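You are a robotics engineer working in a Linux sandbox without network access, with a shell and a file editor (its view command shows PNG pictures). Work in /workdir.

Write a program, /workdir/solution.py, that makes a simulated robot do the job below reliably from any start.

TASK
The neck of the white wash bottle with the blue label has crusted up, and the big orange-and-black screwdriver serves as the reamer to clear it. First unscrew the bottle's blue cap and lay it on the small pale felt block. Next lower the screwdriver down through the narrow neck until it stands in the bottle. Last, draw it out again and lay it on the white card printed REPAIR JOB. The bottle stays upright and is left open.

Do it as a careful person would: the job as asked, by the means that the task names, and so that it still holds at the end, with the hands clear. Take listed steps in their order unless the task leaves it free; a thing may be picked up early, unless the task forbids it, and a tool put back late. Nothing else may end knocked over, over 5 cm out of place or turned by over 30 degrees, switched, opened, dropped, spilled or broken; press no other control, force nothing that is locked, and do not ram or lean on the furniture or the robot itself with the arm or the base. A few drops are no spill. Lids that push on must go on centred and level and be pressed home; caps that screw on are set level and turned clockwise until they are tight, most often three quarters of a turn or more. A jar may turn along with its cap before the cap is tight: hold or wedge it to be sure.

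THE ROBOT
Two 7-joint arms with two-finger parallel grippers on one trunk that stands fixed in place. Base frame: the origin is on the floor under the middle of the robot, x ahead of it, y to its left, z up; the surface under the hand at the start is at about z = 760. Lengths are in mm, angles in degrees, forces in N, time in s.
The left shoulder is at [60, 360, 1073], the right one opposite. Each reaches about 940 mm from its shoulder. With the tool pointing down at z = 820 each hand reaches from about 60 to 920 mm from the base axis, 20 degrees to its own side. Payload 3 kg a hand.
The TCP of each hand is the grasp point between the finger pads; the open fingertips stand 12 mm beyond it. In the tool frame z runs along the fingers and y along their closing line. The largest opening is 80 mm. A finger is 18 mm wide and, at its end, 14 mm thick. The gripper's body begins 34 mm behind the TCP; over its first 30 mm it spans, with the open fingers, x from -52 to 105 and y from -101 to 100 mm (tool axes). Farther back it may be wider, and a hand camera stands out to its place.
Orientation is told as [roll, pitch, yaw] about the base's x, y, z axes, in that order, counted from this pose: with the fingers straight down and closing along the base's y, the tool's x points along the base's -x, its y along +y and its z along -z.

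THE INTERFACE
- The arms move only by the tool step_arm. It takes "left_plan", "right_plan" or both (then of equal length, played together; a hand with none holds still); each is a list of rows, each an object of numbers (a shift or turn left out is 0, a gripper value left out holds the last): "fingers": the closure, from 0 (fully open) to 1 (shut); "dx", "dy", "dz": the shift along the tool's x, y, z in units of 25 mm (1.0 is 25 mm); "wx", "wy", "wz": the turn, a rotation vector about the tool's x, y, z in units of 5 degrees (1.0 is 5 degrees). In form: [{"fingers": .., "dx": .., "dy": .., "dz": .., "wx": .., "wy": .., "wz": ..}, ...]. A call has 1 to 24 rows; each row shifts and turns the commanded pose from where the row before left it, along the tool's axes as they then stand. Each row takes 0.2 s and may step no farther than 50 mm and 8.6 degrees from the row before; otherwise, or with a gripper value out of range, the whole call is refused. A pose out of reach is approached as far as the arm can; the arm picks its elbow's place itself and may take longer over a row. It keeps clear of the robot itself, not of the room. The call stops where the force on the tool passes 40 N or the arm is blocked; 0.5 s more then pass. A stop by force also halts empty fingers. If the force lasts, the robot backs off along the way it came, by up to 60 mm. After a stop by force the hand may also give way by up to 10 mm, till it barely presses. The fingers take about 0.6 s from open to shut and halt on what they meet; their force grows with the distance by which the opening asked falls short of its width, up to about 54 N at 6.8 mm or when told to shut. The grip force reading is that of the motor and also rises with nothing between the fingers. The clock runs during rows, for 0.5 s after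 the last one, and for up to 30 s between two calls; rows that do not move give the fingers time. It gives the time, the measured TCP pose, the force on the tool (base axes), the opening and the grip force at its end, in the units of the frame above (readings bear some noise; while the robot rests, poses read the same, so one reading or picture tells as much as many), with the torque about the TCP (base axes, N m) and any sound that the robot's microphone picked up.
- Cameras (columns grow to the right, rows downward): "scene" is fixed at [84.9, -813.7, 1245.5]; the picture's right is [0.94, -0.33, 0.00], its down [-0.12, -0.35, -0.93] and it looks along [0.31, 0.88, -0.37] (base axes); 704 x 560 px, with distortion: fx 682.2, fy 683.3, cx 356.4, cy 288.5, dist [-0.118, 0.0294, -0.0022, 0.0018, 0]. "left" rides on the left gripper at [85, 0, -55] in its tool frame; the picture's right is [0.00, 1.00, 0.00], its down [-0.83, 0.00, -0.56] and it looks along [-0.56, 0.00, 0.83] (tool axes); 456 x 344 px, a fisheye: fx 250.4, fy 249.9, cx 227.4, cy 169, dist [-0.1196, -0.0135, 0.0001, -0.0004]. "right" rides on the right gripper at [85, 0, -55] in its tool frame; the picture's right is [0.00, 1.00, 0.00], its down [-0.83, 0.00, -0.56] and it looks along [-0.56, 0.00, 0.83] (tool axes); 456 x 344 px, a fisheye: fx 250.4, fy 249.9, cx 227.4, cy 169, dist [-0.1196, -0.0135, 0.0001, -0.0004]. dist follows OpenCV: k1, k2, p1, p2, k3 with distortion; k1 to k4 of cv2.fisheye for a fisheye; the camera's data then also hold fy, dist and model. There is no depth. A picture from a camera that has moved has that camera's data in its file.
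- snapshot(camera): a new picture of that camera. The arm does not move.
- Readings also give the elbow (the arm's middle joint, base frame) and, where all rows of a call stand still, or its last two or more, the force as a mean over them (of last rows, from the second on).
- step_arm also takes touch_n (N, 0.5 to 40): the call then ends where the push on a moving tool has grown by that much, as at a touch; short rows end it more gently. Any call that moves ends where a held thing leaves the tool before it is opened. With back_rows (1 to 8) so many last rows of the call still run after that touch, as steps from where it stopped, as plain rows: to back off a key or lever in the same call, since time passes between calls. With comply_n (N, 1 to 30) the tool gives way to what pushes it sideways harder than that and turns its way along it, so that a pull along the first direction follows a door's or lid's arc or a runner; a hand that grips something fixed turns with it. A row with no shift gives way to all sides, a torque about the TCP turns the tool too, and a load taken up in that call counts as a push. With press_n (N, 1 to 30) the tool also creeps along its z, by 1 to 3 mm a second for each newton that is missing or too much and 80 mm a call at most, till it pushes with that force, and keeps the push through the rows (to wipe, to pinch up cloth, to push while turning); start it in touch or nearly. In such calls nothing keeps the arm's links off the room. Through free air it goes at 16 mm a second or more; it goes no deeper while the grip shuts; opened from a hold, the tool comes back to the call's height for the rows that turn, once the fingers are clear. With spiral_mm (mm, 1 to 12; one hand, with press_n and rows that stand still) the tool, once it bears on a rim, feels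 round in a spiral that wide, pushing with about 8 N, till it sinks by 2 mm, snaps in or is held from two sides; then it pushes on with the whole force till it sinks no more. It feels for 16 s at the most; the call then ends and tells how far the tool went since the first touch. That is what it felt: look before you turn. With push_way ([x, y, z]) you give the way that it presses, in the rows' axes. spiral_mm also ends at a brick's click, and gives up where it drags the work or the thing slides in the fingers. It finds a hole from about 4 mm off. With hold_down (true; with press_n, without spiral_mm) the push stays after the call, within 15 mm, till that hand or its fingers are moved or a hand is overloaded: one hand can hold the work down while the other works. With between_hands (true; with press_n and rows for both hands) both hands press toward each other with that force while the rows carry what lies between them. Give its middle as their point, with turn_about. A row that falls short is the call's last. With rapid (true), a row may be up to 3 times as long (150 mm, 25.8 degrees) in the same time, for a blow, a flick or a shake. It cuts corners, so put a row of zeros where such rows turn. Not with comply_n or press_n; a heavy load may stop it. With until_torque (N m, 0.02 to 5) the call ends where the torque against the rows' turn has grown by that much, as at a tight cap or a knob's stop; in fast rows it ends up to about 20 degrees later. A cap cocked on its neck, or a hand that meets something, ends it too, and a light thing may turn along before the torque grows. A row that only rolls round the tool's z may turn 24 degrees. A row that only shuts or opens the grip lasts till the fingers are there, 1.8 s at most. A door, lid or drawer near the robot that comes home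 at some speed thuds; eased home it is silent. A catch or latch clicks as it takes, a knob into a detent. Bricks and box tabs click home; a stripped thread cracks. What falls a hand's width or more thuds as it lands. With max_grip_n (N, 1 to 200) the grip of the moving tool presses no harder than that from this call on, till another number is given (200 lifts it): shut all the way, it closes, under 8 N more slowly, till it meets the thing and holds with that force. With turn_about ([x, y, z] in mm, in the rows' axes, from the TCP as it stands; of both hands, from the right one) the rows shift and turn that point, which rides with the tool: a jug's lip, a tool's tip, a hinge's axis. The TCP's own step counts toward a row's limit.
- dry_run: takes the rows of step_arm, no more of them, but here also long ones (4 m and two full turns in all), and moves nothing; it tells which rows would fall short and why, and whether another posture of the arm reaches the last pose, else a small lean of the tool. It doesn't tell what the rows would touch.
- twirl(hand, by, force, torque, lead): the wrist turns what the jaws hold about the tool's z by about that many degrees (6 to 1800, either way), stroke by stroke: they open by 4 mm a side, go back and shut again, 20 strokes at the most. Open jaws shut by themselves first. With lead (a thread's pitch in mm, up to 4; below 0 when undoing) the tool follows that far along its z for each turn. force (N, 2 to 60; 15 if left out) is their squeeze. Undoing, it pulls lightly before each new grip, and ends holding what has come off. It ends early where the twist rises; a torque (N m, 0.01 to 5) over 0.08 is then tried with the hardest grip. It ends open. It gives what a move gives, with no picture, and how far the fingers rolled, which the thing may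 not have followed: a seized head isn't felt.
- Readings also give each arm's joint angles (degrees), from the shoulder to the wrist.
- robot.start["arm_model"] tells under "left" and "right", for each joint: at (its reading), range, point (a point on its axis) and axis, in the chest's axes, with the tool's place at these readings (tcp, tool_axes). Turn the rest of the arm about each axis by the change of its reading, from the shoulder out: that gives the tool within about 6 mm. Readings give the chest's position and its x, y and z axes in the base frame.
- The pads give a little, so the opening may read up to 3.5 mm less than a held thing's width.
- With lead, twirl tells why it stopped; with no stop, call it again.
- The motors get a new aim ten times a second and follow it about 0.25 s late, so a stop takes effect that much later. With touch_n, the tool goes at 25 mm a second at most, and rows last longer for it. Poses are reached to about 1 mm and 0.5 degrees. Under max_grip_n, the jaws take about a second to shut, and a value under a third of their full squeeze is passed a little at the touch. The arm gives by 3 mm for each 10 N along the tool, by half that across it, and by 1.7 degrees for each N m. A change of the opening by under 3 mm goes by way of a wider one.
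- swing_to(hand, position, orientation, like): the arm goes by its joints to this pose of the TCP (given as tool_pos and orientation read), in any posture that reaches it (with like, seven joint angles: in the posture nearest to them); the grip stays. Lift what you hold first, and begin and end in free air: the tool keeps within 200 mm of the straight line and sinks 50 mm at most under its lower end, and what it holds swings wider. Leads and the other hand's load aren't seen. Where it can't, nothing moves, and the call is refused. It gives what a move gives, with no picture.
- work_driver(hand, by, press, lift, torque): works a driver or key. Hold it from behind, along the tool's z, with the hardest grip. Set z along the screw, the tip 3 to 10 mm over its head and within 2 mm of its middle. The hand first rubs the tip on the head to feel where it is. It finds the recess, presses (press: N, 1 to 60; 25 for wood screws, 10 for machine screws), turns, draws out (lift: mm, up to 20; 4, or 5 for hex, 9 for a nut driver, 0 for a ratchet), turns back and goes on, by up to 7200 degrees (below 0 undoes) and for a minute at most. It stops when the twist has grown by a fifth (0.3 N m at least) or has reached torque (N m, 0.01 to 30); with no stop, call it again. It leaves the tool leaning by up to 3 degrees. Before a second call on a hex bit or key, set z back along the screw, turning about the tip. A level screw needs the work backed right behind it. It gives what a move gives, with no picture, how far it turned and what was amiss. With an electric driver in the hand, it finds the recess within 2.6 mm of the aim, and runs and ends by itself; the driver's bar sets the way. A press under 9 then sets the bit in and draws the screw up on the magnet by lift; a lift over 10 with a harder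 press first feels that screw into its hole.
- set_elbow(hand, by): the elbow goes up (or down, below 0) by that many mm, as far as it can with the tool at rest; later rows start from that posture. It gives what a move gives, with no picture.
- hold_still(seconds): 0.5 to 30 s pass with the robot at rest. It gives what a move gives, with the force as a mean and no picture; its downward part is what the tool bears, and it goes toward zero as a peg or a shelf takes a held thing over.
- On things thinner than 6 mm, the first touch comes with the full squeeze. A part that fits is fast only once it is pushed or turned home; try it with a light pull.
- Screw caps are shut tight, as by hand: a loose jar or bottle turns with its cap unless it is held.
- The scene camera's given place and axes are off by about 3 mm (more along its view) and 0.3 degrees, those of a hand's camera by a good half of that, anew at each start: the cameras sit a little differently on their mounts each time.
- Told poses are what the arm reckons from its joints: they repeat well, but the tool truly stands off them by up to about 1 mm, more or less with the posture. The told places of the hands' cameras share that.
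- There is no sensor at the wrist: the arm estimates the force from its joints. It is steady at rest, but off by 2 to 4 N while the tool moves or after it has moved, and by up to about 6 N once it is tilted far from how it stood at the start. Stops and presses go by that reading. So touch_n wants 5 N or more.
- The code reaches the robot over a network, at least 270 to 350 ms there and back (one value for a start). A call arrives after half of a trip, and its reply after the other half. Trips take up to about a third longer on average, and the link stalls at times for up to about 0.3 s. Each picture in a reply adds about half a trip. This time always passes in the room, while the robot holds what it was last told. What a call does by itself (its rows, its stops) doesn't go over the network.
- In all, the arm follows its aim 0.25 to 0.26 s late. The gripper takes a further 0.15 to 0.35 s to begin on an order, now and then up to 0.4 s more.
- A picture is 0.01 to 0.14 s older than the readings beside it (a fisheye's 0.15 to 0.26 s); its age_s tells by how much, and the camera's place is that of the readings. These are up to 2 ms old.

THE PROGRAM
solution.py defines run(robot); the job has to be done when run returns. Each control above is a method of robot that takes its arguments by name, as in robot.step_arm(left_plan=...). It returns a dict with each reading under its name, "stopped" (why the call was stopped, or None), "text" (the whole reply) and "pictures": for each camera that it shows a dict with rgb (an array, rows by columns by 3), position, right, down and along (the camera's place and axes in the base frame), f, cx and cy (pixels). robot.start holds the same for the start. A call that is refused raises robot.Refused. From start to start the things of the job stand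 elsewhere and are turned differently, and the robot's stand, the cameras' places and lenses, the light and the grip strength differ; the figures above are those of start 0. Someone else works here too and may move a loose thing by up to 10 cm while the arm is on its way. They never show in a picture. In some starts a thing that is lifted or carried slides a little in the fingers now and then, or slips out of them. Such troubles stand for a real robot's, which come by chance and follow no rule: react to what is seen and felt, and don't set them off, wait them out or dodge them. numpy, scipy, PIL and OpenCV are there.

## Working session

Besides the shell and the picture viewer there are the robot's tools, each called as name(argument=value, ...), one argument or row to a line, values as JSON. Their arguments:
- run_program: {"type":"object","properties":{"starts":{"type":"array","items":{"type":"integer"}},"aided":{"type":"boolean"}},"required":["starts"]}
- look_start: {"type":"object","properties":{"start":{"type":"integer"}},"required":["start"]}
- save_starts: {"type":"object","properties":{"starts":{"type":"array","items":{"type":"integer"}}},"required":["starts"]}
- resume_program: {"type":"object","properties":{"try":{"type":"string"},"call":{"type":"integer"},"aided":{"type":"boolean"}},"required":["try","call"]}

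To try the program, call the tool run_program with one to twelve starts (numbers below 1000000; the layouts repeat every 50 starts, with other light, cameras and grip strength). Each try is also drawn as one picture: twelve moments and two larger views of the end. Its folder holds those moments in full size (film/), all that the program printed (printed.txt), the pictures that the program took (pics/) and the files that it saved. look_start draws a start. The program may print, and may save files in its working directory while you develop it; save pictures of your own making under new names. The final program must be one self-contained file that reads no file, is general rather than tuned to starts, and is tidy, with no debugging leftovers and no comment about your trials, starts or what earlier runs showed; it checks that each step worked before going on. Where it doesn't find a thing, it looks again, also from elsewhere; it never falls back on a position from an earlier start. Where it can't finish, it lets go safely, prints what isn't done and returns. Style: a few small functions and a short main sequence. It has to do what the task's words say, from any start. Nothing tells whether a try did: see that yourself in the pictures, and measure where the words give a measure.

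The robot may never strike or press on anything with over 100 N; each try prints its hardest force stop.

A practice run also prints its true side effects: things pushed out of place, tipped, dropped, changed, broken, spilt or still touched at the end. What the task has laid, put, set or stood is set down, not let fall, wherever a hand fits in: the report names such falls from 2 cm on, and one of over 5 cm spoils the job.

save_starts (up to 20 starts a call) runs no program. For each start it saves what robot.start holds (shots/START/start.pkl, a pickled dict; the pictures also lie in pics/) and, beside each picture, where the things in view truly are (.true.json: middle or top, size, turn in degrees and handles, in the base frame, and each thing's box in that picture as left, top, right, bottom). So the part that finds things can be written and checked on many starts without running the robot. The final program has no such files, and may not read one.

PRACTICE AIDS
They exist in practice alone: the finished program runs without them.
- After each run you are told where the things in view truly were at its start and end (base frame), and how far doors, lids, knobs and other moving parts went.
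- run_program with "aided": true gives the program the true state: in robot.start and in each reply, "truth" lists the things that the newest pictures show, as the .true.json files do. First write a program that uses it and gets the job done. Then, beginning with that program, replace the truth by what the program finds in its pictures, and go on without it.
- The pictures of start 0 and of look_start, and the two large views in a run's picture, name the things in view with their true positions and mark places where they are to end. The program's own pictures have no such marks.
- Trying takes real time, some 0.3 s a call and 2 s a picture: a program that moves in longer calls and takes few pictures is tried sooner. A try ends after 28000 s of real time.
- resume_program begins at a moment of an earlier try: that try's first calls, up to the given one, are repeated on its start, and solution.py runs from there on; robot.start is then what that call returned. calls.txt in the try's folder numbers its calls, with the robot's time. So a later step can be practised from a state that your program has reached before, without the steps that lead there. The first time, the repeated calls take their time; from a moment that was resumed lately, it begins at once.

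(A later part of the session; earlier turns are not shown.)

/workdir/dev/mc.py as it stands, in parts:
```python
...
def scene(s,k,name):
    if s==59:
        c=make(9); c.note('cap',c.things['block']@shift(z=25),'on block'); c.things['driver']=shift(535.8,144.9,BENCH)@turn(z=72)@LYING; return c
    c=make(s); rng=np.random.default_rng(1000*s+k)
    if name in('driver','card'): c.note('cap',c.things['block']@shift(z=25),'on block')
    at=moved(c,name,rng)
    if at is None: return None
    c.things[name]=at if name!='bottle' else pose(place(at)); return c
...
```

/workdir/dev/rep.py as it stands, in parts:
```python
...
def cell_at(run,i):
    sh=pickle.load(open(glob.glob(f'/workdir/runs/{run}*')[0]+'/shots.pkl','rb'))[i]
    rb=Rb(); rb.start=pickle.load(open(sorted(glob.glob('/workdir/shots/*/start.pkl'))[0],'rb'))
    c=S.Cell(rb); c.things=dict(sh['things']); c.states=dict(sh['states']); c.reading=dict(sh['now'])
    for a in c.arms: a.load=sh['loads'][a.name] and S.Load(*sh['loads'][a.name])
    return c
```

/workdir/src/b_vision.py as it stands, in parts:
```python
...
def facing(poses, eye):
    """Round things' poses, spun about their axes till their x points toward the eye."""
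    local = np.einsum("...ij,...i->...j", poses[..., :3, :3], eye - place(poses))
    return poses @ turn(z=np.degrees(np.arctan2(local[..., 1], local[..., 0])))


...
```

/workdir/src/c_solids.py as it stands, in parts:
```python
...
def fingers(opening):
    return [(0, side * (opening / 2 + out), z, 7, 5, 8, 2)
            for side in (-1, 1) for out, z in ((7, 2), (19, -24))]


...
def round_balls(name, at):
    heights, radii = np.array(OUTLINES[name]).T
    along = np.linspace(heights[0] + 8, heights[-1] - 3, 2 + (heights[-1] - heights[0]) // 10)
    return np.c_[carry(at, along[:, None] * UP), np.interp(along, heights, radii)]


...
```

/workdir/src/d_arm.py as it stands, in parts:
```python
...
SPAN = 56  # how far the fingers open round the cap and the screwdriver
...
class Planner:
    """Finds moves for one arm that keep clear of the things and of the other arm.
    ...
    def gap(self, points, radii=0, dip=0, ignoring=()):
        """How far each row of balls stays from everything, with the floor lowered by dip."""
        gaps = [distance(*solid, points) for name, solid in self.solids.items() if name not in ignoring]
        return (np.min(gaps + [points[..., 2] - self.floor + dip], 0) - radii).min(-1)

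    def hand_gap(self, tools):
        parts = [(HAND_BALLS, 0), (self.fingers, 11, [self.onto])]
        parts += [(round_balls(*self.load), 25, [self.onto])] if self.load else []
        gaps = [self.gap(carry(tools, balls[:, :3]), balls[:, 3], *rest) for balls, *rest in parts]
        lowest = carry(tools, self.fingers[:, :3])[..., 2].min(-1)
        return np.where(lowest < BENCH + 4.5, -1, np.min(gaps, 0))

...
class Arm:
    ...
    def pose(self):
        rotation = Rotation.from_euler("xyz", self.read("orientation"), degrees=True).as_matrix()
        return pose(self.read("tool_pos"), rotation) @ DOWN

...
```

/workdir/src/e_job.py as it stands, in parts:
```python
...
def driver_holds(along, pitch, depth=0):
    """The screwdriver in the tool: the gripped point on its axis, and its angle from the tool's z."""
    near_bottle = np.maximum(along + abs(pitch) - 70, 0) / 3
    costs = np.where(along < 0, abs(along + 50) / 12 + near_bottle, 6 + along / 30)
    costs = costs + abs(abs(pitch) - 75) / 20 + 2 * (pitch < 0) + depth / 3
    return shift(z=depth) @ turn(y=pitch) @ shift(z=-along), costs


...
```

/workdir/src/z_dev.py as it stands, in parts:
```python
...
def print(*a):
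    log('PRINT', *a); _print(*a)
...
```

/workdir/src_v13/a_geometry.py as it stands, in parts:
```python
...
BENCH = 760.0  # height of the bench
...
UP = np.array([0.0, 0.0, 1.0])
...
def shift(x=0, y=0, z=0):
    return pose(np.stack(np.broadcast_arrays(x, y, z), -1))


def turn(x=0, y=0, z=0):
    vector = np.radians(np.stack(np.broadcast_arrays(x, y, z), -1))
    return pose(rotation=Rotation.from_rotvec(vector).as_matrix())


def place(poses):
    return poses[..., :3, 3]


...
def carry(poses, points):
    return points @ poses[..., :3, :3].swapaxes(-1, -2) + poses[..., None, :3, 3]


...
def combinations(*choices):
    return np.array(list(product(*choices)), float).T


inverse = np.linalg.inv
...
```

```bash
cd /workdir; cat src/a_geometry.py src/c_solids.py; cat dev/mc3.py dev/mc.py; cat dev/rep.py dev/top.py dev/lg.sh dev/ed.py
```

```text
"""Unscrew the wash bottle's cap, ream the neck with the screwdriver and lay both aside.

Lengths are in mm, angles in degrees and forces in N. A pose is a 4 x 4 matrix in the base
frame; most functions also take stacks of poses. Round things have their axis along their z.
"""
from collections import namedtuple
from itertools import islice, product

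import cv2
import numpy as np
from scipy.spatial.transform import Rotation

BENCH = 760.0  # height of the bench
DEPTH = 313.0  # from its front edge to the middle of the ultrasonic bath
UP = np.array([0.0, 0.0, 1.0])
RNG = np.random.default_rng(0)


# ---------------------------------------------------------------- poses

def pose(position=(0, 0, 0), rotation=np.eye(3)):
    out = np.zeros(np.broadcast_shapes(np.shape(position)[:-1], np.shape(rotation)[:-2]) + (4, 4))
    out[..., :3, :3], out[..., :3, 3], out[..., 3, 3] = rotation, position, 1
    return out


def shift(x=0, y=0, z=0):
    return pose(np.stack(np.broadcast_arrays(x, y, z), -1))


def turn(x=0, y=0, z=0):
    vector = np.radians(np.stack(np.broadcast_arrays(x, y, z), -1))
    return pose(rotation=Rotation.from_rotvec(vector).as_matrix())


def place(poses):
    return poses[..., :3, 3]


def axis(poses):
    return poses[..., :3, 2]


def carry(poses, points):
    return points @ poses[..., :3, :3].swapaxes(-1, -2) + poses[..., None, :3, 3]


def length(vectors):
    return np.linalg.norm(vectors, axis=-1)


def rotation_vector(poses):
    return Rotation.from_matrix(poses[..., :3, :3]).as_rotvec(degrees=True)


def combinations(*choices):
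    return np.array(list(product(*choices)), float).T


inverse = np.linalg.inv
DOWN = turn(y=180)


# ---------------------------------------------------------------- what things are shaped like

# Rounded boxes, each as: middle x, y, z, half sizes, rounding.
BOXES = {
    "stand": [(60, 360, 900, 0, 0, 170, 80), (60, -360, 900, 0, 0, 170, 80),
              (30, 360, 760, 50, 40, 20, 50), (30, -360, 760, 50, 40, 20, 50),
              (-165, 0, 1150, 0, 0, 410, 40), (-130, 0, 1530, 30, 80, 20, 60)],
    "bath": [(0, 0, 63, 55, 89, 63, 0), (-35, 0, 134, 0, 0, 0, 10),           # the bath, and
             (0, -270, 41, 78, 116, 41, 0), (0, 270, 41, 66, 107, 41, 0),     # its neighbours
             (-45, 270, 91, 0, 0, 0, 12), (-165, -300, 0, 42, 78, 9, 0),
             (-155, 280, 0, 40, 78, 9, 0), (-20, 445, 0, 50, 45, 50, 0),
             (-140, 480, 0, 20, 85, 15, 0), (-250, 563, 0, 25, 25, 95, 0),
             (152, -555, 0, 75, 95, 245, 0), (270, 0, 0, 25, 700, 175, 0),
             (270, 640, 0, 40, 40, 1500, 0)],
    "block": [(0, 0, 12.5, 30, 20, 12.5, 0)],
    "card": [(0, 0, 0, 64, 38, 2, 0)],
}
# Outlines of round things, each point as: z, radius.
OUTLINES = {
    "bottle": [(0, 30), (112, 30), (140, 16), (161, 16)],
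    "cap": [(0, 16), (16, 16)],
    "driver": [(-102, 14), (-90, 16), (-45, 16), (-25, 13), (-2, 13), (1, 3), (102, 3)],
}
HAND = [(0, 0, -72, 14, 95, 32, 6), (-38, 0, -62, 11, 13, 15, 3), (92, 0, -65, 0, 0, 0, 22),
        (52, 0, -83, 25, 0, 8, 8), (0, 0, -190, 0, 0, 55, 50), (0, 62, -133, 0, 13, 0, 26),
        (0, -72, -122, 0, 23, 0, 12)]
SIGHT = shift(85, 0, -55) @ turn(y=-28)  # the hand camera, along the middle of its free view


def fingers(opening):
    return [(0, side * (opening / 2 + out), z, 7, 5, 8, 2)
            for side in (-1, 1) for out, z in ((7, 2), (19, -24))]


def box_balls(boxes):
    """Balls (x, y, z, radius) that cover the boxes' surfaces."""
    balls = []
    for box in np.array(boxes, float):
        grid = combinations(*(np.linspace(-h, h, int(np.ceil(h / 7)) + 1) for h in box[3:6])).T
        skin = grid[(abs(grid) >= box[3:6]).any(1)]
        balls.append(np.c_[skin + box[:3], [box[6]] * len(skin)])
    return np.vstack(balls)


def round_balls(name, at):
    heights, radii = np.array(OUTLINES[name]).T
    along = np.linspace(heights[0] + 8, heights[-1] - 3, 2 + (heights[-1] - heights[0]) // 10)
    return np.c_[carry(at, along[:, None] * UP), np.interp(along, heights, radii)]


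def distance(shape, at, points):
    """Signed distance from points to a shape (boxes or an outline) at a pose."""
    shape, local = np.array(shape, np.float32), np.float32((points - place(at)) @ at[:3, :3])
    if shape.shape[1] == 2:
        heights, radii = shape.T
        aside = np.hypot(local[..., 0], local[..., 1]) - np.interp(local[..., 2], heights, radii)
        beyond = np.maximum(heights[0] - local[..., 2], local[..., 2] - heights[-1])
        return signed([aside, beyond])
    return np.min([signed([abs(local[..., k] - box[k]) - box[k + 3] for k in range(3)]) - box[6]
                   for box in shape], 0)


def signed(excess):
    return np.sqrt(sum(np.maximum(e, 0) ** 2 for e in excess)) + np.minimum(np.max(excess, 0), 0)


# ---------------------------------------------------------------- kinematics

class Chain:
    """One arm's joints. All methods take and give stacks of postures."""

    def __init__(self, model, chest):
        self.zero, self.points = np.array(model["at"]), np.array(model["point"]) + chest
        self.axes = np.array(model["axis"]) / length(model["axis"])[:, None]
        self.tool = pose(np.array(model["tcp"]) + chest, np.array(model["tool_axes"]).T)
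        self.low, self.high = np.array(model["range"]).T
        self.low[3] += 30  # keep the elbow from straightening

    def forward(self, postures):
        """The tool's poses, and a point on each joint's axis with that axis."""
        frame, points, axes = pose(), [], []
        for point, direction, angles in zip(self.points, self.axes, (np.array(postures) - self.zero).T):
            frame = frame @ pose(point) @ turn(*np.outer(direction, angles)) @ pose(-point)
            points.append(frame[:, :3, :3] @ point + place(frame))
            axes.append(frame[:, :3, :3] @ direction)
        return frame @ self.tool, np.stack(points, 1), np.stack(axes, 1)

    def solve(self, postures, goals, rounds=6, relax=0):
        """Postures that reach the goals, and which do; relax eases them off the limits."""
        middle, half = (self.high + self.low) / 2, (self.high - self.low) / 2
        for left in range(rounds, 0, -1):
            tools, points, axes = self.forward(postures)
            error = np.c_[(place(goals) - place(tools)) / 300,
                          np.radians(rotation_vector(goals @ inverse(tools)))]
            columns = np.concatenate([np.cross(axes, place(tools)[:, None] - points) / 300, axes], 2)
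            rows = columns.swapaxes(1, 2)
            wish = (-relax * (left > 4) * ((postures - middle) / half) ** 7)[..., None]
            step = wish + columns @ np.linalg.solve(rows @ columns + 1e-3 * np.eye(6),
                                                    error[..., None] - rows @ wish)
            step = np.degrees(step[..., 0] / np.maximum(1, abs(step).max(1) / 0.4))
            postures = np.clip(postures + step, self.low, self.high)
        return postures, length(error) < 0.005

    def leeway(self, postures):
        return np.minimum(postures - self.low, self.high - postures).min(-1)

    def links(self, postures):
        """The tool's poses, and balls that cover the arm from the upper arm to the wrist."""
        tools, points, axes = self.forward(postures)
        shoulder, elbow, wrist = points[:, 1], points[:, 3], points[:, 5]
        fore = axes[:, 4] * np.sign(np.sum(axes[:, 4] * (wrist - elbow), 1))[:, None]
        balls = [(0.3 * shoulder + 0.7 * points[:, 2], 65),
                 (elbow - 50 * axes[:, 3], 62), (elbow + 50 * axes[:, 3], 62),
                 ((wrist + place(tools) - 207 * axis(tools)) / 2, 54)]
        balls += [(wrist - back * fore + out * axes[:, 5], radius) for back, out, radius in
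                  ((300, 0, 60), (230, 0, 58), (160, 55, 42), (90, 80, 40), (0, 75, 55), (0, 0, 56))]
        return tools, np.stack([np.c_[p, np.full(len(p), r)] for p, r in balls], 1)
from top import *
import vis
def one(a):
    c=scene(*a,'driver'); o=str(a)
    for op in (SPAN,80):
        try: p,load,_=plan_pick(c,'driver','bottle',op)
        except Blocked: continue
        new=p.route[2]@load.hold; ch=inverse(facing(c.things['driver'],1e6*UP))@facing(new,1e6*UP)
        return o+f' open{op} '+dh(load.hold)+f' skew{length(rotation_vector(ch)):.0f} '+d(p),[top(c,p.route[2],op,o,[new])]
    return o+' !!stuck',[top(c,label=o+' stuck')]
from mc4 import L
if __name__=='__main__':
    with Pool(2) as p: R=p.map(one,L)
    for o,_ in R: print(o)
    print({k:sum(k in o for o,_ in R) for k in ('open56','open80','!!')})
    vis.mosaic([im for o,ims in sorted(R,key=lambda r:'!!' not in r[0]) for im in ims][:20],5,'/workdir/dev/o.png')
from plt import *
from multiprocessing import Pool
def balls_of(name,at):
    if name in OUTLINES: return round_balls(name,at)
    b=box_balls(BOXES[name]); return np.c_[carry(at,b[:,:3]),b[:,3]]
def moved(c,name,rng,margin=8):
    at0=c.things[name]
    for _ in range(200):
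        a=rng.uniform(0,6.28); r=rng.uniform(30,100)
        at=shift(r*np.cos(a),r*np.sin(a))@pose(place(at0))@turn(z=rng.uniform(-5,5))@pose(-place(at0))@at0
        b=balls_of(name,at); pl=Planner(c.arms[0],SPAN)
        ign=(name,'cap') if name=='block' else (name,)
        if pl.gap(b[None,:,:3],b[:,3],100,ign)[0]<margin: continue
        if name!='card' and (distance(BOXES['card'],c.things['card'],b[:,:3]*(1,1,0)+(0,0,760))-b[:,3]).min()<0: continue
        if (b[:,0]-b[:,3]).min()<c.things['bath'][0,3]-DEPTH+5: continue
        return at
def scene(s,k,name):
    if s==59:
        c=make(9); c.note('cap',c.things['block']@shift(z=25),'on block'); c.things['driver']=shift(535.8,144.9,BENCH)@turn(z=72)@LYING; return c
    c=make(s); rng=np.random.default_rng(1000*s+k)
    if name in('driver','card'): c.note('cap',c.things['block']@shift(z=25),'on block')
    at=moved(c,name,rng)
    if at is None: return None
    c.things[name]=at if name!='bottle' else pose(place(at)); return c
def skewed(cell,skews,alongs,pitches,rolls=(0,),depths=(5,)):
    along,pitch,roll,skew,depth=combinations(alongs,pitches,rolls,skews,depths)
    holds,costs=driver_holds(along,pitch,depth); d=facing(cell.things['driver'],1e6*UP)
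    p=pose(place(d)+along[:,None]*axis(d))
    ds=[p@turn(z=skew*f)@inverse(p)@d for f in (1/3,2/3,1)]
    tools=ds[-1]@turn(z=roll+180*(pitch<0))@inverse(holds)
    b=round_balls('driver',pose()); pl=Planner(cell.arms[0],SPAN)
    pts=np.concatenate([carry(x,b[:,:3]) for x in ds],1)
    ok=(pl.gap(pts,np.tile(b[:,3],3),100,('driver',))>3)&(pts[:,:,0].min(1)>cell.things['bath'][0,3]-DEPTH+10)
    return tools[ok]
PIT=[s*p for s in(1,-1) for p in range(41,122,10)]
def feas(a):
    c=scene(*a,'driver')
    if c is None: return None
    w=driver_grasps(c); g=Planner(c.arms[0],SPAN).hand_gap(w.routes[:,2]); hd=inverse(w.holds)[:,2,3]<0
    o=[g[hd].max(),g[~hd].max()]
    if max(o)>=3: return o+[9,9,9]
    def best(t,op): return Planner(c.arms[0],op).hand_gap(t).max() if len(t) else -9
    o.append(best(skewed(c,(0,),(25,45,65,85,92),PIT,(0,7,-7)),30))
    o.append(best(skewed(c,(15,-15,30,-30),(-70,-50,-30,35,55,75,85),PIT),SPAN))
    o.append(best(skewed(c,(45,-45,60,-60),(55,75),PIT),80))
    return o
if __name__=='__main__':
    A=[(s,k) for s in range(35) for k in range(6)]
    with Pool(2) as p: R=p.map(feas,A)
    R=[(a,r) for a,r in zip(A,R) if r]; M=np.array([r for a,r in R])>=3
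    print(len(R),'handle',M[:,0].mean(),'cum',[np.round(M[:,:k].any(1).mean(),3) for k in range(2,6)])
    for a,r in R:
        if max(r[:2])<3: print(a,np.round(r))
import sys,pickle,glob,numpy as np
sys.path.insert(0,'/workdir')
import solution as S
from solution import *
S.log=lambda *a:None
class Rb: pass
def cell_at(run,i):
    sh=pickle.load(open(glob.glob(f'/workdir/runs/{run}*')[0]+'/shots.pkl','rb'))[i]
    rb=Rb(); rb.start=pickle.load(open(sorted(glob.glob('/workdir/shots/*/start.pkl'))[0],'rb'))
    c=S.Cell(rb); c.things=dict(sh['things']); c.states=dict(sh['states']); c.reading=dict(sh['now'])
    for a in c.arms: a.load=sh['loads'][a.name] and S.Load(*sh['loads'][a.name])
    return c
from mc import *
def top(c,tool=None,opening=SPAN,label='',extra=()):
    cx,cy=place(c.things['driver'])[:2]; k=0.6; im=np.full((260,260,3),235,np.uint8)
    px=lambda p:(int(130-(p[1]-cy)*k),int(130-(p[0]-cx)*k))
    e=c.things['bath'][0,3]-DEPTH; cv2.line(im,px((e,-2000)),px((e,2000)),(0,0,0),1)
    for n,at in c.things.items():
        if n in BOXES:
            for b in BOXES[n]:
                h=np.array(b[3:5])+b[6]; q=carry(at,np.array([(b[0]+sx*h[0],b[1]+sy*h[1],0) for sx,sy in((1,1),(1,-1),(-1,-1),(-1,1))]))
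                g=int(max(0,220-1.3*(b[2]+b[5]+b[6]))) ; cv2.fillPoly(im,[np.array([px(p) for p in q])],(255,255,255) if n=='card' else (g,g,g))
        else:
            for b in round_balls(n,at): cv2.circle(im,px(b),int(b[3]*k+.5),dict(driver=(230,110,0),bottle=(0,120,255),cap=(0,0,200))[n],-1)
    for at in extra:
        for b in round_balls('driver',at): cv2.circle(im,px(b),int(b[3]*k+.5),(0,160,0),1)
    if tool is not None:
        for b in np.vstack([box_balls(HAND[:3]),box_balls(fingers(opening))]): cv2.circle(im,px(carry(tool,b[None,:3])[0]),1,(200,0,200),-1)
    cv2.putText(im,label,(3,15),0,.5,(255,0,0)); return im
if __name__=='__main__':
    import vis
    L=[(1,5),(3,4),(4,2),(4,4),(7,3),(12,4),(14,1),(16,3),(17,1),(18,0),(21,3),(22,2),(22,5),(26,2),(30,1),(30,3),(31,1),(1,2),(9,3),(25,0)]
    vis.mosaic([top(scene(*a,'driver'),label=str(a)) for a in L],5,'/workdir/dev/o.png')
#!/bin/bash
# summary of runs
for d in /workdir/runs/$1*; do echo "== ${d##*/} $(grep -c ' look ' $d/log.txt) looks, $(grep ' done ' $d/log.txt | awk '{printf "%s ", $4}')"; grep -h -E "PRINT|WRONG|refused|blocked" $d/log.txt | grep -v "PRINT Done" | cut -c1-${2:-200}; grep -h -A12 Traceback $d/printed.txt; done
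def sub(fn,a,b):
    s=open(fn).read(); assert s.count(a)==1,(fn,a,s.count(a)); open(fn,'w').write(s.replace(a,b))
def cut(fn,a,b,new):
    s=open(fn).read(); i=s.index(a); j=s.index(b,i); open(fn,'w').write(s[:i]+new+s[j:])
A,B,C,D,E,Z=['/workdir/src/'+n+'.py' for n in 'a_geometry b_vision c_solids d_arm e_job z_dev'.split()]
```

```bash
cd /workdir; cat src/b_vision.py; cat src/z_dev.py; sed -n 855,882p runs/015_start77/solution.py; sed -n 1005,1026p runs/015_start77/solution.py
```

```text
# ---------------------------------------------------------------- what things look like

BLUE, BLUISH, ORANGE, DARK, EDGE, PURPLE, FELT, WARM, PAPER, PRINT = range(10)

# A look is a set of marks: pairs of points, with a feature that drops from the first to the second.
Look = namedtuple("Look", "marks rest yaws spread least")


def marks(feature, inner, outer):
    inner, outer = np.broadcast_arrays(np.array(inner, float), np.array(outer, float))
    return np.c_[inner, outer, np.full(len(inner), feature)]


def edge(feature, points, outward, gaps=(1.5, 4)):
    steps = [gap * np.array(outward) for gap in gaps]
    return np.vstack([marks(feature, points - step, points + step) for step in steps])


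def rectangle(x, y, z):
    """Points along a level rectangle, and the outward direction at each."""
    sides = [((s * x, t * y, z), (s, 0, 0)) for s in (-1, 1) for t in np.arange(-5, 6, 2) / 7]
    sides += [((t * x, s * y, z), (0, s, 0)) for s in (-1, 1) for t in np.arange(-5, 6, 2) / 7]
    return np.array(sides).swapaxes(0, 1)


def arc(start, end, count):
    angles = np.radians(np.linspace(start, end, count))
    return np.c_[np.cos(angles), np.sin(angles), 0 * angles]


def cap_marks(top, foot):
    far, near = arc(90, 270, 11), arc(-80, 80, 9)
    return np.vstack([edge(BLUE, 16 * far + top * UP, far), edge(BLUE, 16 * near + foot * UP, near)])


def neck_marks():
    near, rim = arc(-90, 90, 11), arc(-100, 100, 7)
    collar = 15 * near + 141.5 * UP
    return np.vstack([marks(BLUISH, collar, collar + 3 * near - 5 * UP),
                      marks(BLUISH, collar, collar - 4 * near + 5 * UP),
                      marks(DARK, 8 * rim + 158 * UP, 12.5 * rim + 157 * UP)])


def lid_marks():
    rim, outward = rectangle(62, 103, 81)
    return np.vstack([edge(BLUE, *rectangle(52, 88, 126), (3, 8)),
                      edge(PURPLE, rim + (-3, 270, 0), outward, (3, 8))])


def block_marks():
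    rim, outward = rectangle(30, 20, 25)
    return np.vstack([edge(FELT, rim, outward, (2, 4)), marks(EDGE, rim, rim - 5 * outward),
                      marks(WARM, rim - 8 * outward, rim + 22 * outward - 25 * UP)])


def card_marks():
    title = np.array([(x, 24, 2) for x in range(-45, 46, 6)])
    return np.vstack([edge(PAPER, *rectangle(63.5, 38, 2), (2, 5)),
                      marks(PRINT, title, title + (0, 10, 0)), marks(PRINT, title, title - (0, 10, 0))])


def flanks(*stations):
    return np.vstack([edge(feature, np.array([(0, s * radius, z)]), (0, s, 0))
                      for feature, z, radius in stations for s in (-1, 1)])


ENDS = np.vstack([flanks((ORANGE, -94, 14.5), (ORANGE, -89, 15.5), (ORANGE, -20, 12.7),
                         (ORANGE, -13, 12.7), (ORANGE, -6, 12.3)),
                  edge(ORANGE, 12.7 * arc(-45, 45, 4) - 25 * UP, -UP),
                  edge(ORANGE, 16 * arc(-50, 50, 4) - 85 * UP, UP)])
GRIP = flanks((DARK, -75, 16), (DARK, -55, 16), (DARK, -35, 14.5))
SHAFT = np.vstack([marks(EDGE, [(0, 2.5 * s, z)], [(0, 7 * s, z)])
                   for z in range(10, 100, 8) for s in (-1, 1)])
LYING, STANDING = shift(z=13) @ turn(y=93), shift(z=157) @ DOWN
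SLIDES, TURNS, LEANS = (4, 4, 0, 0, 0, 0), (4, 4, 0, 0, 0, 4), (4, 4, 0, 7, 7, 0)
LOOKS = {
    "bath": {"shut": Look(lid_marks(), pose(), [0], SLIDES, 0.62)},
    "bottle": {"shut": Look(cap_marks(161, 140), pose(), [0], SLIDES, 0.68),
               "open": Look(neck_marks(), pose(), range(0, 360, 45), SLIDES, 0.68)},
    "cap": {"on bench": Look(cap_marks(16, 0), pose(), [0], SLIDES, 0.65),
            "on block": Look(cap_marks(16, 0), shift(z=25), [0], SLIDES, 0.65)},
    "block": {"lying": Look(block_marks(), pose(), range(0, 180, 10), TURNS, 0.55)},
    "card": {"lying": Look(card_marks(), pose(), range(0, 360, 5), TURNS, 0.7)},
    "driver": {"lying": Look(np.vstack([ENDS, GRIP, SHAFT]), LYING, range(0, 360, 6), TURNS, 0.66),
               "standing": Look(ENDS, STANDING, range(0, 360, 45), LEANS, 0.66)},
}


# ---------------------------------------------------------------- finding things in pictures

class View:
    """A hand camera's picture as colour features, each measured against the bench's colour."""

    def __init__(self, picture, bath):
        self.picture, self.bath, self.eye = picture, bath, np.array(picture["position"], float)
        self.axes = np.array([picture[name] for name in ("right", "down", "along")]).T
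        logs = np.log(cv2.GaussianBlur(picture["rgb"].astype(np.float32), (0, 0), 0.8) + 6)
        middle = logs[60:230, 90:370].reshape(-1, 3)
        palest = np.argsort(np.ptp(middle, axis=1) - 0.3 * middle[:, 1])[:len(middle) // 2]
        logs -= np.median(middle[palest], 0)
        red, green, blue = cv2.split(logs)
        warm, pink = red - blue, (red + blue) / 2 - green
        pale = (abs(warm) < 0.25) & (abs(pink) < 0.08) & (green > -0.9)
        beige = pale & (pink - 0.3 * warm < 0.035)
        self.features = np.vstack([
            np.clip(np.minimum(-warm / 0.6, (blue - green) / 0.35), 0, 1),
            np.clip(-warm / 0.3, -0.3, 3),
            np.clip((warm - 0.15) / 0.55, 0, 1),
            -logs.max(2) / 0.4,
            np.minimum(np.hypot(*np.gradient(green)) / 0.08, 1.5),
            np.clip((pink - 0.05) / 0.2, 0, 1),
            np.where(beige, (warm + 0.22 * green) / 0.045, np.nan),
            np.where(beige & (green > -0.45), warm / 0.045, np.nan),
            np.where(pale & (pink < 0.04), (pink - 0.5 * warm + 0.1 * green) / 0.04, np.nan),
            np.where(pale, -green / 0.25, np.nan)]).astype(np.float32)

    def pixels(self, points):
        picture = self.picture
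        local = ((points - self.eye) @ self.axes).astype(np.float32)
        off_axis = np.hypot(local[..., 0], local[..., 1]) + 1e-6
        angle = np.arctan2(off_axis, local[..., 2])
        scale = angle * np.polyval([*picture["dist"][::-1], 1], angle ** 2) / off_axis
        u = local[..., 0] * scale * picture["f"] + picture["cx"] - 0.5
        v = local[..., 1] * scale * picture["fy"] + picture["cy"] - 0.5
        inside = (angle < 1.0) & (v > 0) & (v < 0.88 * len(picture["rgb"]))
        return np.where(inside, u, -9), v

    def reaches(self, points):
        """Which points are over the bench, and neither in nor behind the things fixed on it."""
        if self.bath is None:
            return np.ones(len(points), bool)
        rays = points + np.linspace(0, 0.7, 15)[:, None, None] * (self.eye - points)
        on_bench = points[:, 0] > self.bath[0, 3] - DEPTH
        return on_bench & (distance(BOXES["bath"], self.bath, rays).min(0) > -5)

    def read(self, points, feature):
        """The features at a 2-D array of points; NaN where the picture has nothing to tell."""
        u, v = self.pixels(points)
        v = v + feature * len(self.picture["rgb"])
        return cv2.remap(self.features, np.float32(u), np.float32(v), cv2.INTER_LINEAR,
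                         borderValue=np.nan)


def facing(poses, eye):
    """Round things' poses, spun about their axes till their x points toward the eye."""
    local = np.einsum("...ij,...i->...j", poses[..., :3, :3], eye - place(poses))
    return poses @ turn(z=np.degrees(np.arctan2(local[..., 1], local[..., 0])))


def contrast(inner, outer):
    return np.nan_to_num(np.clip(inner - outer, -0.5, 1))


def agreement(name, look, poses, views):
    """How well each pose explains the two views that show the thing best, from 0 to 1."""
    scores = []
    for view in views:
        seen = facing(poses, view.eye) if name in OUTLINES else poses
        inner, outer = carry(seen, look.marks[:, :3]), carry(seen, look.marks[:, 3:6])
        drops = contrast(view.read(inner, look.marks[:, 6]), view.read(outer, look.marks[:, 6]))
        scores.append(drops.mean(1))
    return np.sort(scores, 0)[-2:].mean(0)


def refine(name, look, guess, views, frame=None):
    """Best pose near the guess and its score; the look's shifts and turns are those of frame."""
    frame = pose(place(guess)) if frame is None else frame

    def moved(steps):
        return frame @ pose(steps[:, :3]) @ turn(*steps[:, 3:].T) @ inverse(frame) @ guess

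    mean, spread = np.zeros(6), np.diag(np.square(look.spread))
    for count in (1000, 400) + (200,) * 5:
        steps = RNG.multivariate_normal(mean, spread, count)
        best = steps[np.argsort(-agreement(name, look, moved(steps), views))[:25]]
        mean, spread = best.mean(0), 2 * np.cov(best.T)
    found = moved(mean[None])
    return found[0], agreement(name, look, found, views)[0]


def sweep(name, look, view, low, high, cell=3):
    """Likely poses of a thing at rest, from sliding its marks over top views of a region."""
    rest = shift(z=BENCH) @ look.rest
    rest = facing(rest, 1e6 * UP) if name in OUTLINES else rest
    ends = carry(rest, look.marks[:, :6].reshape(-1, 3))
    pad = int(length(ends[:, :2]).max() / cell) + 2
    xs, ys = (np.arange(low[k] - pad * cell, high[k] + pad * cell, cell) for k in (0, 1))
    layers = list(zip(4 * np.rint(ends[:, 2] / 4), np.repeat(look.marks[:, 6], 2)))
    maps = {(z, feature): view.read(np.stack(np.broadcast_arrays(xs[:, None], ys, z), -1), feature)
            for z, feature in set(layers)}
    rows, columns = len(xs) - 2 * pad, len(ys) - 2 * pad
    scores = np.zeros((len(look.yaws), rows, columns), np.float32)
    for score, yaw in zip(scores, look.yaws):
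        cells = np.rint(carry(turn(z=yaw), ends)[:, :2] / cell).astype(int) + pad
        windows = [maps[layer][i:i + rows, j:j + columns] for layer, (i, j) in zip(layers, cells)]
        score += sum(map(contrast, windows[::2], windows[1::2]))
    best = scores.max(0)
    peaks = np.argwhere(best == cv2.dilate(best, np.ones((9, 9))))
    guesses = np.array([shift(xs[i + pad], ys[j + pad]) @ turn(z=look.yaws[scores[:, i, j].argmax()])
                        for i, j in peaks[np.argsort(-best[tuple(peaks.T)])[:30]]]) @ rest
    return guesses[view.reaches(place(guesses) + 8 * UP)][:3]


def recognise(name, views, low, high, last):
    """The pose and state in which the views show a thing at rest in a region, or None.

    A thing is more readily believed if two views agree on it, or if it is at its last place.
    """
    fits = [(0, None, None)]
    for state, look in LOOKS[name].items():
        for guess in [g for view in views[-2:] for g in sweep(name, look, view, low, high)]:
            found, score = refine(name, look, guess, views)
            alone = max(agreement(name, look, found[None], [view])[0] for view in views)
            belief = max(alone, 1.2 * score * (len(views) > 1)) / look.least
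            stayed = last is not None and length(place(found - last)) < 10 and length(axis(found - last)) < 0.4
            fits.append((belief * (1.8 if stayed else 1), found, state))
    belief, found, state = max(fits, key=lambda fit: fit[0])
    log('recognise', name, belief, state, found, len(views))  # DEV
    if belief < 1:
        return None
    if name == "block" and last is not None and found[0, :2] @ last[0, :2] < 0:
        found = found @ turn(z=180)
    return found, state


import pickle as _pickle, time as _time
_KEPT = []
_T0 = _time.process_time()
def _f(x):
    if isinstance(x, Arm): return x.name[0].upper()
    if isinstance(x, np.ndarray) and x.shape == (4, 4): return '[%.1f %.1f %.1f | %s]' % (*place(x), ' '.join('%.0f' % a for a in rotation_vector(x)))
    if isinstance(x, np.ndarray): return '[' + ' '.join('%.0f' % a for a in x) + ']'
    if isinstance(x, (float, np.floating)): return '%.2f' % x
    return str(x)
_LOG = []
def log(kind, *a):
    if kind == 'slide':
        arm, goal, miss, stopped = a
        a = (arm, place(goal), 'miss', length(place(miss)), length(rotation_vector(miss)), arm.posture, 'F', arm.read('wrist_force'), stopped or '')
    if kind == 'swing':
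        arm, tool, posture, stopped = a
        a = (arm, place(tool), arm.posture, 'off', abs(arm.posture - posture).max(), stopped or '')
    if kind == 'enter':
        arm, plan = a
        a = (arm, 'cost', plan.cost, plan.route[2], 'gap', plan.planner.hand_gap(waypoints(plan.route)).min(), 'links', plan.planner.link_gap(plan.postures).min(), plan.postures[2])
    if kind == 'gauge':
        arm, found, score = a
        a = (arm, found, score, 'hold', inverse(arm.pose) @ found, 'was', arm.load.hold)
    _LOG.append('%5.1f %s %s' % (_time.process_time() - _T0, kind, ' '.join(map(_f, a))))
    with open('log.txt', 'a') as f: f.write(_LOG[-1] + '\n')
_NAMES = dict(bottle='board wash bottle', cap='blue bottle cap', block='felt polishing block', driver='cross screwdriver', card='index card', bath='steel ultrasonic bath')
_TRUE = {}
def keep(arm, reply):
    truth = {t['name']: t for t in reply.get('truth') or []}
    _TRUE.update({n: truth[k] for n, k in _NAMES.items() if k in truth})
    _KEPT.append(dict(cam=arm.name, pic=dict(reply['pictures'][arm.name]), now={k: v for k, v in arm.cell.reading.items() if k not in ('pictures', 'truth')},
                      truth={n: truth[k] for n, k in _NAMES.items() if k in truth}, true_all=dict(_TRUE), things=dict(arm.cell.things), states=dict(arm.cell.states),
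                      loads={a.name: a.load and tuple(a.load) for a in arm.cell.arms}, asked=[]))
    log('look', len(_KEPT) - 1, arm, 't', arm.cell.reading['t'])
def true_fit(name, T):
    t = T[name]; at = shift(*t['centre'][:2], BENCH)
    if name == 'bottle':
        shut = 'cap' not in T or length(np.subtract(T['cap']['centre'], t['centre']) - (0, 0, 74)) < 6
        return at, 'shut' if shut else 'open'
    if name == 'cap': return (at @ shift(z=25), 'on block') if t['centre'][2] > 785 else (at, 'on bench')
    if name == 'bath': return at, 'shut'
    if name == 'driver' and t['centre'][2] > 880:
        h, b = np.array(t['handles'][0]), np.array([*T['bottle']['centre'][:2], 917]); d = (b - h) / length(b - h)
        return pose(b) @ turn(*np.degrees(np.cross(-UP, d))) @ DOWN, 'standing'
    at = at @ turn(z=t['yaw'])
    return (at @ LYING if name == 'driver' else at), 'lying'
def aid(kind, name, found):
    _KEPT[-1]['asked'].append((kind, name, found))
    t = _KEPT[-1]['truth'].get(name)
    if t: log('   true', {k: v for k, v in t.items() if k != 'name'})
    return 1.0 if t else 0
_recognise = recognise
def recognise(name, views, low, high, last):
    fit = _recognise(name, views, low, high, last)
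    _KEPT[-1]['asked'].append(('confirm' if high[0] - low[0] < 270 else 'search', name, fit))
    if name not in _KEPT[-1]['truth']: return fit
    at, state = true_fit(name, _TRUE)
    if fit and length(place(fit[0]) - place(at)) < 8 and fit[1] == state: log('   err', np.round(place(fit[0]) - place(at), 1).tolist())
    elif fit or high[0] - low[0] < 270: log('   WRONG', name, at, state, _TRUE[name])
    return fit
_run, _print = run, print
def print(*a):
    log('PRINT', *a); _print(*a)
def run(robot):
    try: _run(robot)
    finally: _pickle.dump(_KEPT, open('shots.pkl', 'wb'))


def driver_grasps(cell):
    grasps = standing_grasps if cell.states["driver"] == "standing" else lying_grasps
    return grasps(cell.things["driver"])


def driver_rakes(cell):
    """Ways for shut fingers to sweep the screwdriver's shaft round to where a hand has more room."""
    lying, planner = cell.things["driver"], Planner(cell.arms[0], SPAN, onto="driver")
    pivot, routes, costs = pose(place(lying) - 60 * axis(lying)), [], []
    yaw, tilt = combinations(range(0, 360, 10), (0, 15, -15, 26, -26))
    hands = shift(z=abs(tilt) / 7 - 9) @ turn(z=yaw) @ turn(y=tilt) @ DOWN @ shift(z=-12)

    def room(driver):
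        return planner.hand_gap(lying_grasps(driver).routes[::18, 2]).max()

    for along, side, far in product((25, 45, 65, 85), (1, -1), (30, 60)):
        swept = pivot @ turn(z=side * np.degrees(far / (along + 60))) @ inverse(pivot) @ lying
        shaft, across = carry(swept, np.arange(10, 101, 10)[:, None] * UP), side * np.cross(UP, axis(lying))
        free = planner.gap(shaft, 3, 100, ["driver"]) > 0 and cell.over_bench(shaft) and room(swept) > room(lying)
        tools = pose(place(lying) + along * level(axis(lying)) - 21 * across) @ hands
        routes.append(routes_to(tools, 190 * UP, 80 * UP, (far + 8) * across))
        costs.append(abs(tilt) / 20 + (max(20 - room(swept), 0) if free else np.inf))
    return Ways(np.concatenate(routes), np.concatenate(costs), None)


def driver_stands(cell, load):


def rake(cell):
    ways = driver_rakes(cell)
    plan = cheapest([next(Planner(arm, 0, onto="driver").plans(ways.routes, ways.costs), None)
                     for arm in cell.arms], "get at the screwdriver")
    route = reach(plan, "driver", lambda: driver_rakes(cell), 0)
    arm = plan.planner.arm
    arm.slide(route[3], 5, touch_n=10)
    arm.way_out = [shift(z=190) @ arm.pose]


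def pick_up(cell, name, onto):
    cell.need(name)
    try:
        plan = plan_pick(cell, name, onto)
    except Blocked:
        if cell.states[name] == "lying":
            rake(cell)
        raise
    arm, load = plan.planner.arm, Load(name, GRASPS[name](cell).holds[plan.choice])
    route = reach(plan, name, lambda: GRASPS[name](cell), SPAN)
```

```bash
cd /workdir; cat dev/mc4.py dev/plt.py dev/mv.py; python dev/mv.py 023; python dev/mv.py 021; python dev/mv.py 018
```

```text
from top import *
import vis
def loose(cell,opening,alongs,pitches,rolls,asides,skews,depths=(1,)):
    along,pitch,roll,aside,skew,depth=combinations(alongs,pitches,rolls,asides,skews,depths)
    holds,costs=driver_holds(along,pitch,depth); d=facing(cell.things['driver'],1e6*UP)
    p=pose(place(d)+along[:,None]*axis(d)); ac=np.cross(UP,axis(d))
    ds=[pose(f*aside[:,None]*ac)@p@turn(z=skew*f)@inverse(p)@d for f in (1/2,1)]
    tools=ds[-1]@turn(z=roll+180*(pitch<0))@inverse(holds)
    pl=Planner(cell.arms[0],opening)
    low=carry(tools,pl.fingers[:,:3])[...,2].min(-1); lift=np.maximum(BENCH+3.2-low,0)
    tools=shift(z=lift)@tools; ok=lift<np.where(along<0,9,4)+depth
    g=np.full(len(tools),-99.); i=np.where(ok)[0]
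    for k in range(0,len(i),3000): g[i[k:k+3000]]=pl.hand_gap(tools[i[k:k+3000]])
    i=np.where(g>=3)[0]
    if len(i):
        b=round_balls('driver',pose()); pts=np.concatenate([carry(x[i],b[:,:3]) for x in ds],1)
        ok=(pl.gap(pts,np.tile(b[:,3],2),100,('driver',))>2)&cell.over_bench(pts); g[i[~ok]]=-50
    return g.max()
AL=(-80,-65,-50,-35,-20,15,35,55,75,88); P2=[s*p for s in (1,-1) for p in (51,71,91,111)]
def one(a):
    c=scene(*a,'driver')
    return [loose(c,56,AL,P2,(0,7,-7,14,-14),(0,8,-8,20,-20),(0,)),
            loose(c,80,AL,P2,(0,7,-7),(0,10,-10,19,-19,32,-32),(0,)),
            loose(c,80,AL,P2,(0,7,-7),(0,15,-15,26,-26),(15,-15,30,-30)),
            loose(c,80,AL,(71,91,-71,-91),(0,7,-7),(0,8,-8,15,-15),(45,-45,60,-60))]
L=[(59,0),(1,0),(1,5),(2,2),(2,6),(3,4),(3,7),(4,2),(4,4),(4,7),(5,1),(6,1),(7,1),(7,3),(9,1),(9,2),(9,3),(9,5),(9,6),(9,7),(12,4),(14,1),(16,3),(16,5),(17,0),(17,1),(17,5),(18,4),(21,3),(21,5),(22,5),(22,6),(22,7),(25,0),(26,4),(30,2),(30,3),(30,4),(31,1),(31,6),(33,5)]
if __name__=='__main__':
    with Pool(2) as p: R=np.array(p.map(one,L))
    for a,r in zip(L,R): print(a,r.round())
    print([(R[:,:k]>=3).any(1).sum() for k in (1,2,3,4)],len(L))
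import os; os.environ['OPENBLAS_NUM_THREADS']='1'; os.environ['OMP_NUM_THREADS']='1'
import sys,pickle,time; sys.path.insert(0,'/workdir/dev'); sys.path.insert(0,'/workdir')
from study import layout
import solution as S
from solution import *
import builtins; print=builtins.print
S.log=lambda *a:None
f=S._f
class Rb: pass
def make(s):
    r=Rb(); r.start=pickle.load(open(f'/workdir/shots/{s}/start.pkl','rb')); c=Cell(r); c.reading=dict(r.start)
    for a in c.arms: c.reading[a.name+'_joint angles']=a.rest
    T,X0,Y0=layout(s); at=lambda n:shift(*T[n]['centre'][:2],BENCH)@turn(z=T[n]['yaw'])
    def note(n,p,st): c.things[n]=p; c.states[n]=st
    c.note=note; c.forget=c.doubt
    c.note('bath',shift(X0,Y0,BENCH),'shut');c.note('bottle',pose(place(at('board wash bottle'))),'shut');c.note('block',at('felt polishing block'),'lying')
    c.note('card',at('index card'),'lying');c.note('driver',at('cross screwdriver')@LYING,'lying')
    return c
def d(p): return f"{f(p.planner.arm)} c{p.cost:.1f} g{p.planner.hand_gap(waypoints(p.route)).min():.0f}"
def dh(h): return f"(t{-(place(h)@axis(h)):.0f} p{np.degrees(np.arctan2(h[0,2],h[2,2])):.0f})"
def whole(c):
    o=''
    try:
        h,t=plan_unscrewing(c); o+=f'hold {d(h)} az{np.degrees(np.arctan2(h.route[2,1,2],h.route[2,0,2])):.0f} tw {d(t)} '
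        p=next(put_plans(t.planner.arm,Load('cap',TWIRL_HOLD),'block')); o+=f'put {d(p)} lean{np.degrees(np.arccos(-p.route[2,2,2].clip(-1,1))):.0f} '
    except Mishap as e: o+=f'!!{e} '
    c.note('cap',c.things['block']@shift(z=25),'on block')
    try:
        p=plan_pick(c,"driver",'bottle'); hold=driver_grasps(c).holds[p.choice]; o+=f'| pick {d(p)}{dh(hold)} r{np.degrees(np.arcsin(p.route[2,2,1])):.0f} '
        arm=p.planner.arm
    except Mishap as e: o+=f'!!{e} '; arm=c.arms[0]; hold=turn(y=75)@shift(z=50)
    try:
        c.forget("driver"); arm.load=Load("driver",hold); p,w=plan_reaming(arm); arm.load=None; o+=f'ins {d(p)} w {d(w)} '
        c.reading[arm.name+'_joint angles']=p.postures[3]
        c.note('driver',pose(place(c.things["bottle"]))@turn(x=0)@STANDING@turn(*RNG.uniform(-8,8,2)),'standing')
        p=plan_pick(c,"driver",'card'); hold=driver_grasps(c).holds[p.choice]; o+=f'| draw {d(p)}{dh(hold)} '
        p=next(put_plans(p.planner.arm,Load('driver',hold),'card')); o+=f'card {d(p)}'
    except Mishap as e: o+=f'!!{e} '
    return o
if __name__=='__main__':
  for s in map(int,sys.argv[1:]):
    t0=time.time(); o=whole(make(s)); print(s,o,round(time.time()-t0),flush=True)
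import sys,pickle,glob,numpy as np
for d in sorted(glob.glob('/workdir/runs/'+sys.argv[1]+'*')):
    try: sh=pickle.load(open(d+'/shots.pkl','rb'))
    except Exception: continue
    last={}; o=[]
    for i,s in enumerate(sh):
        for n,t in s['truth'].items():
            c=np.array(t['centre'])
            if n in last and n in('bottle','block','card') and (np.linalg.norm(c-last[n][0])>3.5 or abs((t['yaw']-last[n][1]+180)%360-180)>6): o.append(f"{n}@{i} {(c-last[n][0]).astype(int).tolist()} {t['yaw']-last[n][1]:.0f}deg")
            if n in last and n in('driver','cap') and c[2]<800 and last[n][0][2]<800 and np.linalg.norm(c-last[n][0])>3.5: o.append(f"{n}@{i} {(c-last[n][0]).astype(int).tolist()} {t['yaw']-last[n][1]:.0f}deg")
            last[n]=(c,t['yaw'])
    print(d.split('/')[-1],'; '.join(o))
023_start118 
023_start119 driver@14 [44, 0, 0] 0deg
023_start120 
023_start121 
023_start122 
023_start123 
023_start124 driver@13 [38, -83, 1] 7deg; driver@14 [4, -6, -1] 0deg
023_start125 driver@14 [2, -3, 0] 5deg
023_start126 driver@15 [24, -49, 0] 0deg
023_start127 
023_start128 
023_start129 
021_start102 bottle@8 [0, -4, 0] 0deg; driver@14 [13, -82, 0] -4deg
021_start107 
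021_start108 
021_start109 driver@13 [-8, -64, 0] 0deg
021_start110 
021_start111 
021_start112 
021_start113 
021_start114 
021_start115 
021_start116 driver@14 [-5, 46, 3] -1deg; driver@21 [31, 1, -1] 2deg
021_start117 bottle@11 [2, 0, 0] 8deg
018_start100 
018_start101 
018_start103 bottle@9 [-2, -11, 0] 3deg
018_start104 driver@14 [3, 2, 0] 6deg; driver@17 [11, -93, 0] -1deg
018_start105 driver@15 [55, 25, 0] 3deg
018_start106 
018_start71 
018_start72 
018_start79 
018_start80 bottle@9 [0, 0, 0] 7deg
018_start83 driver@16 [71, -26, 0] -8deg; driver@19 [-91, 15, 0] 18deg
018_start84 driver@15 [-1, 77, 0] -5deg
```

```bash
cd /workdir/dev; cat > mc5.py <<'EOF'
from top import *
import rep
from mc4 import L
def lg(cell, pitches, asides, skews, depths, alongs=(*range(-80, -19, 10), 15, 35, 55, 70, 82), rolls=(0,7,-7)):
    along, pitch, side, roll, aside, skew, depth = combinations(alongs, pitches, (1, -1), rolls, asides, skews, depths)
    holds, costs = driver_holds(along, side * pitch, depth)
    driver, balls = facing(cell.things["driver"], 1e6 * UP), round_balls("driver", pose())
    grip = driver @ shift(y=aside, z=along)
    drawn = pose(place(grip)) @ turn(z=skew) @ pose(-place(grip)) @ grip @ shift(z=-along)
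    tools = drawn @ turn(z=roll + 180 * (side < 0)) @ inverse(holds)
    pl=Planner(cell.arms[0],80)
    low=carry(tools,pl.fingers[:,:3])[...,2].min(-1)>=BENCH+4.5
    i=np.flatnonzero(low)
    path = np.hstack([carry(share * drawn[i] + (1 - share) * driver, balls[:, :3]) for share in (0.5, 1)])
    gaps = Planner(cell.arms[0], SPAN).gap(path, np.tile(balls[:, 3], 2), 100, ["driver"])
    i=i[(gaps > 2) | (abs(aside[i]) + abs(skew[i]) <= 5)]
    g=np.concatenate([pl.hand_gap(tools[j]) for j in np.array_split(i,len(i)//500+1)]) if len(i) else np.array([-9])
    return (g>=3).sum()
def one(a):
    c=rep.cell_at('023_start126',-1) if a==126 else scene(*a,'driver')
    P=range(51,112,20); A=range(-27,28,9); K=range(-30,31,15)
    return [lg(c,P,A,K,(2,6)), lg(c,P,A,K,(8,)), lg(c,P,A,(45,-45),(2,6)), lg(c,P,A,(45,-45),(8,)), lg(c,(61,81,101),A,K,(2,6)),lg(c,P,A,(60,-60),(2,6,8))]
if __name__=='__main__':
    LL=[126]+L
    with Pool(2) as p: R=np.array(p.map(one,LL))
    for a,r in zip(LL,R):
        if r[0]<30: print(a,r)
    print([((R[:,0]+R[:,k])>0).sum() for k in range(R.shape[1])],(R.sum(1)>0).sum(),len(LL))
EOF
time python mc5.py
```

```text
126 [ 0 10  0  0  0  7]
(59, 0) [3 1 0 0 3 0]
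(1, 0) [0 2 0 0 0 0]
(1, 5) [5 6 0 0 5 0]
(2, 2) [0 0 0 0 0 0]
(2, 6) [ 8 34  0  0  6  0]
(3, 4) [2 2 0 0 0 0]
(4, 2) [ 8 32  0  2  6  0]
(4, 4) [13 37  0  0 18  0]
(6, 1) [ 0 12  0  0  0  4]
(7, 3) [0 4 0 0 0 0]
(9, 1) [ 8 12  0  6  4 14]
(9, 2) [13 14  0  0  9  5]
(9, 5) [18 24  2  0 10 11]
(14, 1) [0 8 0 0 0 0]
(16, 3) [0 7 0 0 0 0]
(16, 5) [ 8 44  0  0  0  0]
(17, 0) [ 0 16  0  0  2  0]
(17, 1) [0 3 0 0 0 0]
(17, 5) [10 11  0  0 15  0]
(18, 4) [ 4 14  0  2 30  5]
(21, 3) [ 5 10  0  0  6  0]
(21, 5) [21 24  0  0 19  0]
(22, 5) [0 8 0 0 0 0]
(22, 6) [0 4 0 0 0 0]
(22, 7) [ 2 14  0  0  0  0]
(25, 0) [12 30  8 11  8  0]
(30, 2) [ 0 15  0  0  2  0]
(30, 3) [ 4 12  0  0  2  0]
(30, 4) [ 4 22  0  0  4  0]
(31, 1) [ 2 18  0  0  0  0]
(31, 6) [0 0 0 0 0 0]
(33, 5) [0 2 0 0 0 0]
[np.int64(28), np.int64(40), np.int64(28), np.int64(28), np.int64(30), np.int64(30)] 40 42
real	0m48.224s
user	1m26.482s
sys	0m1.383s
```

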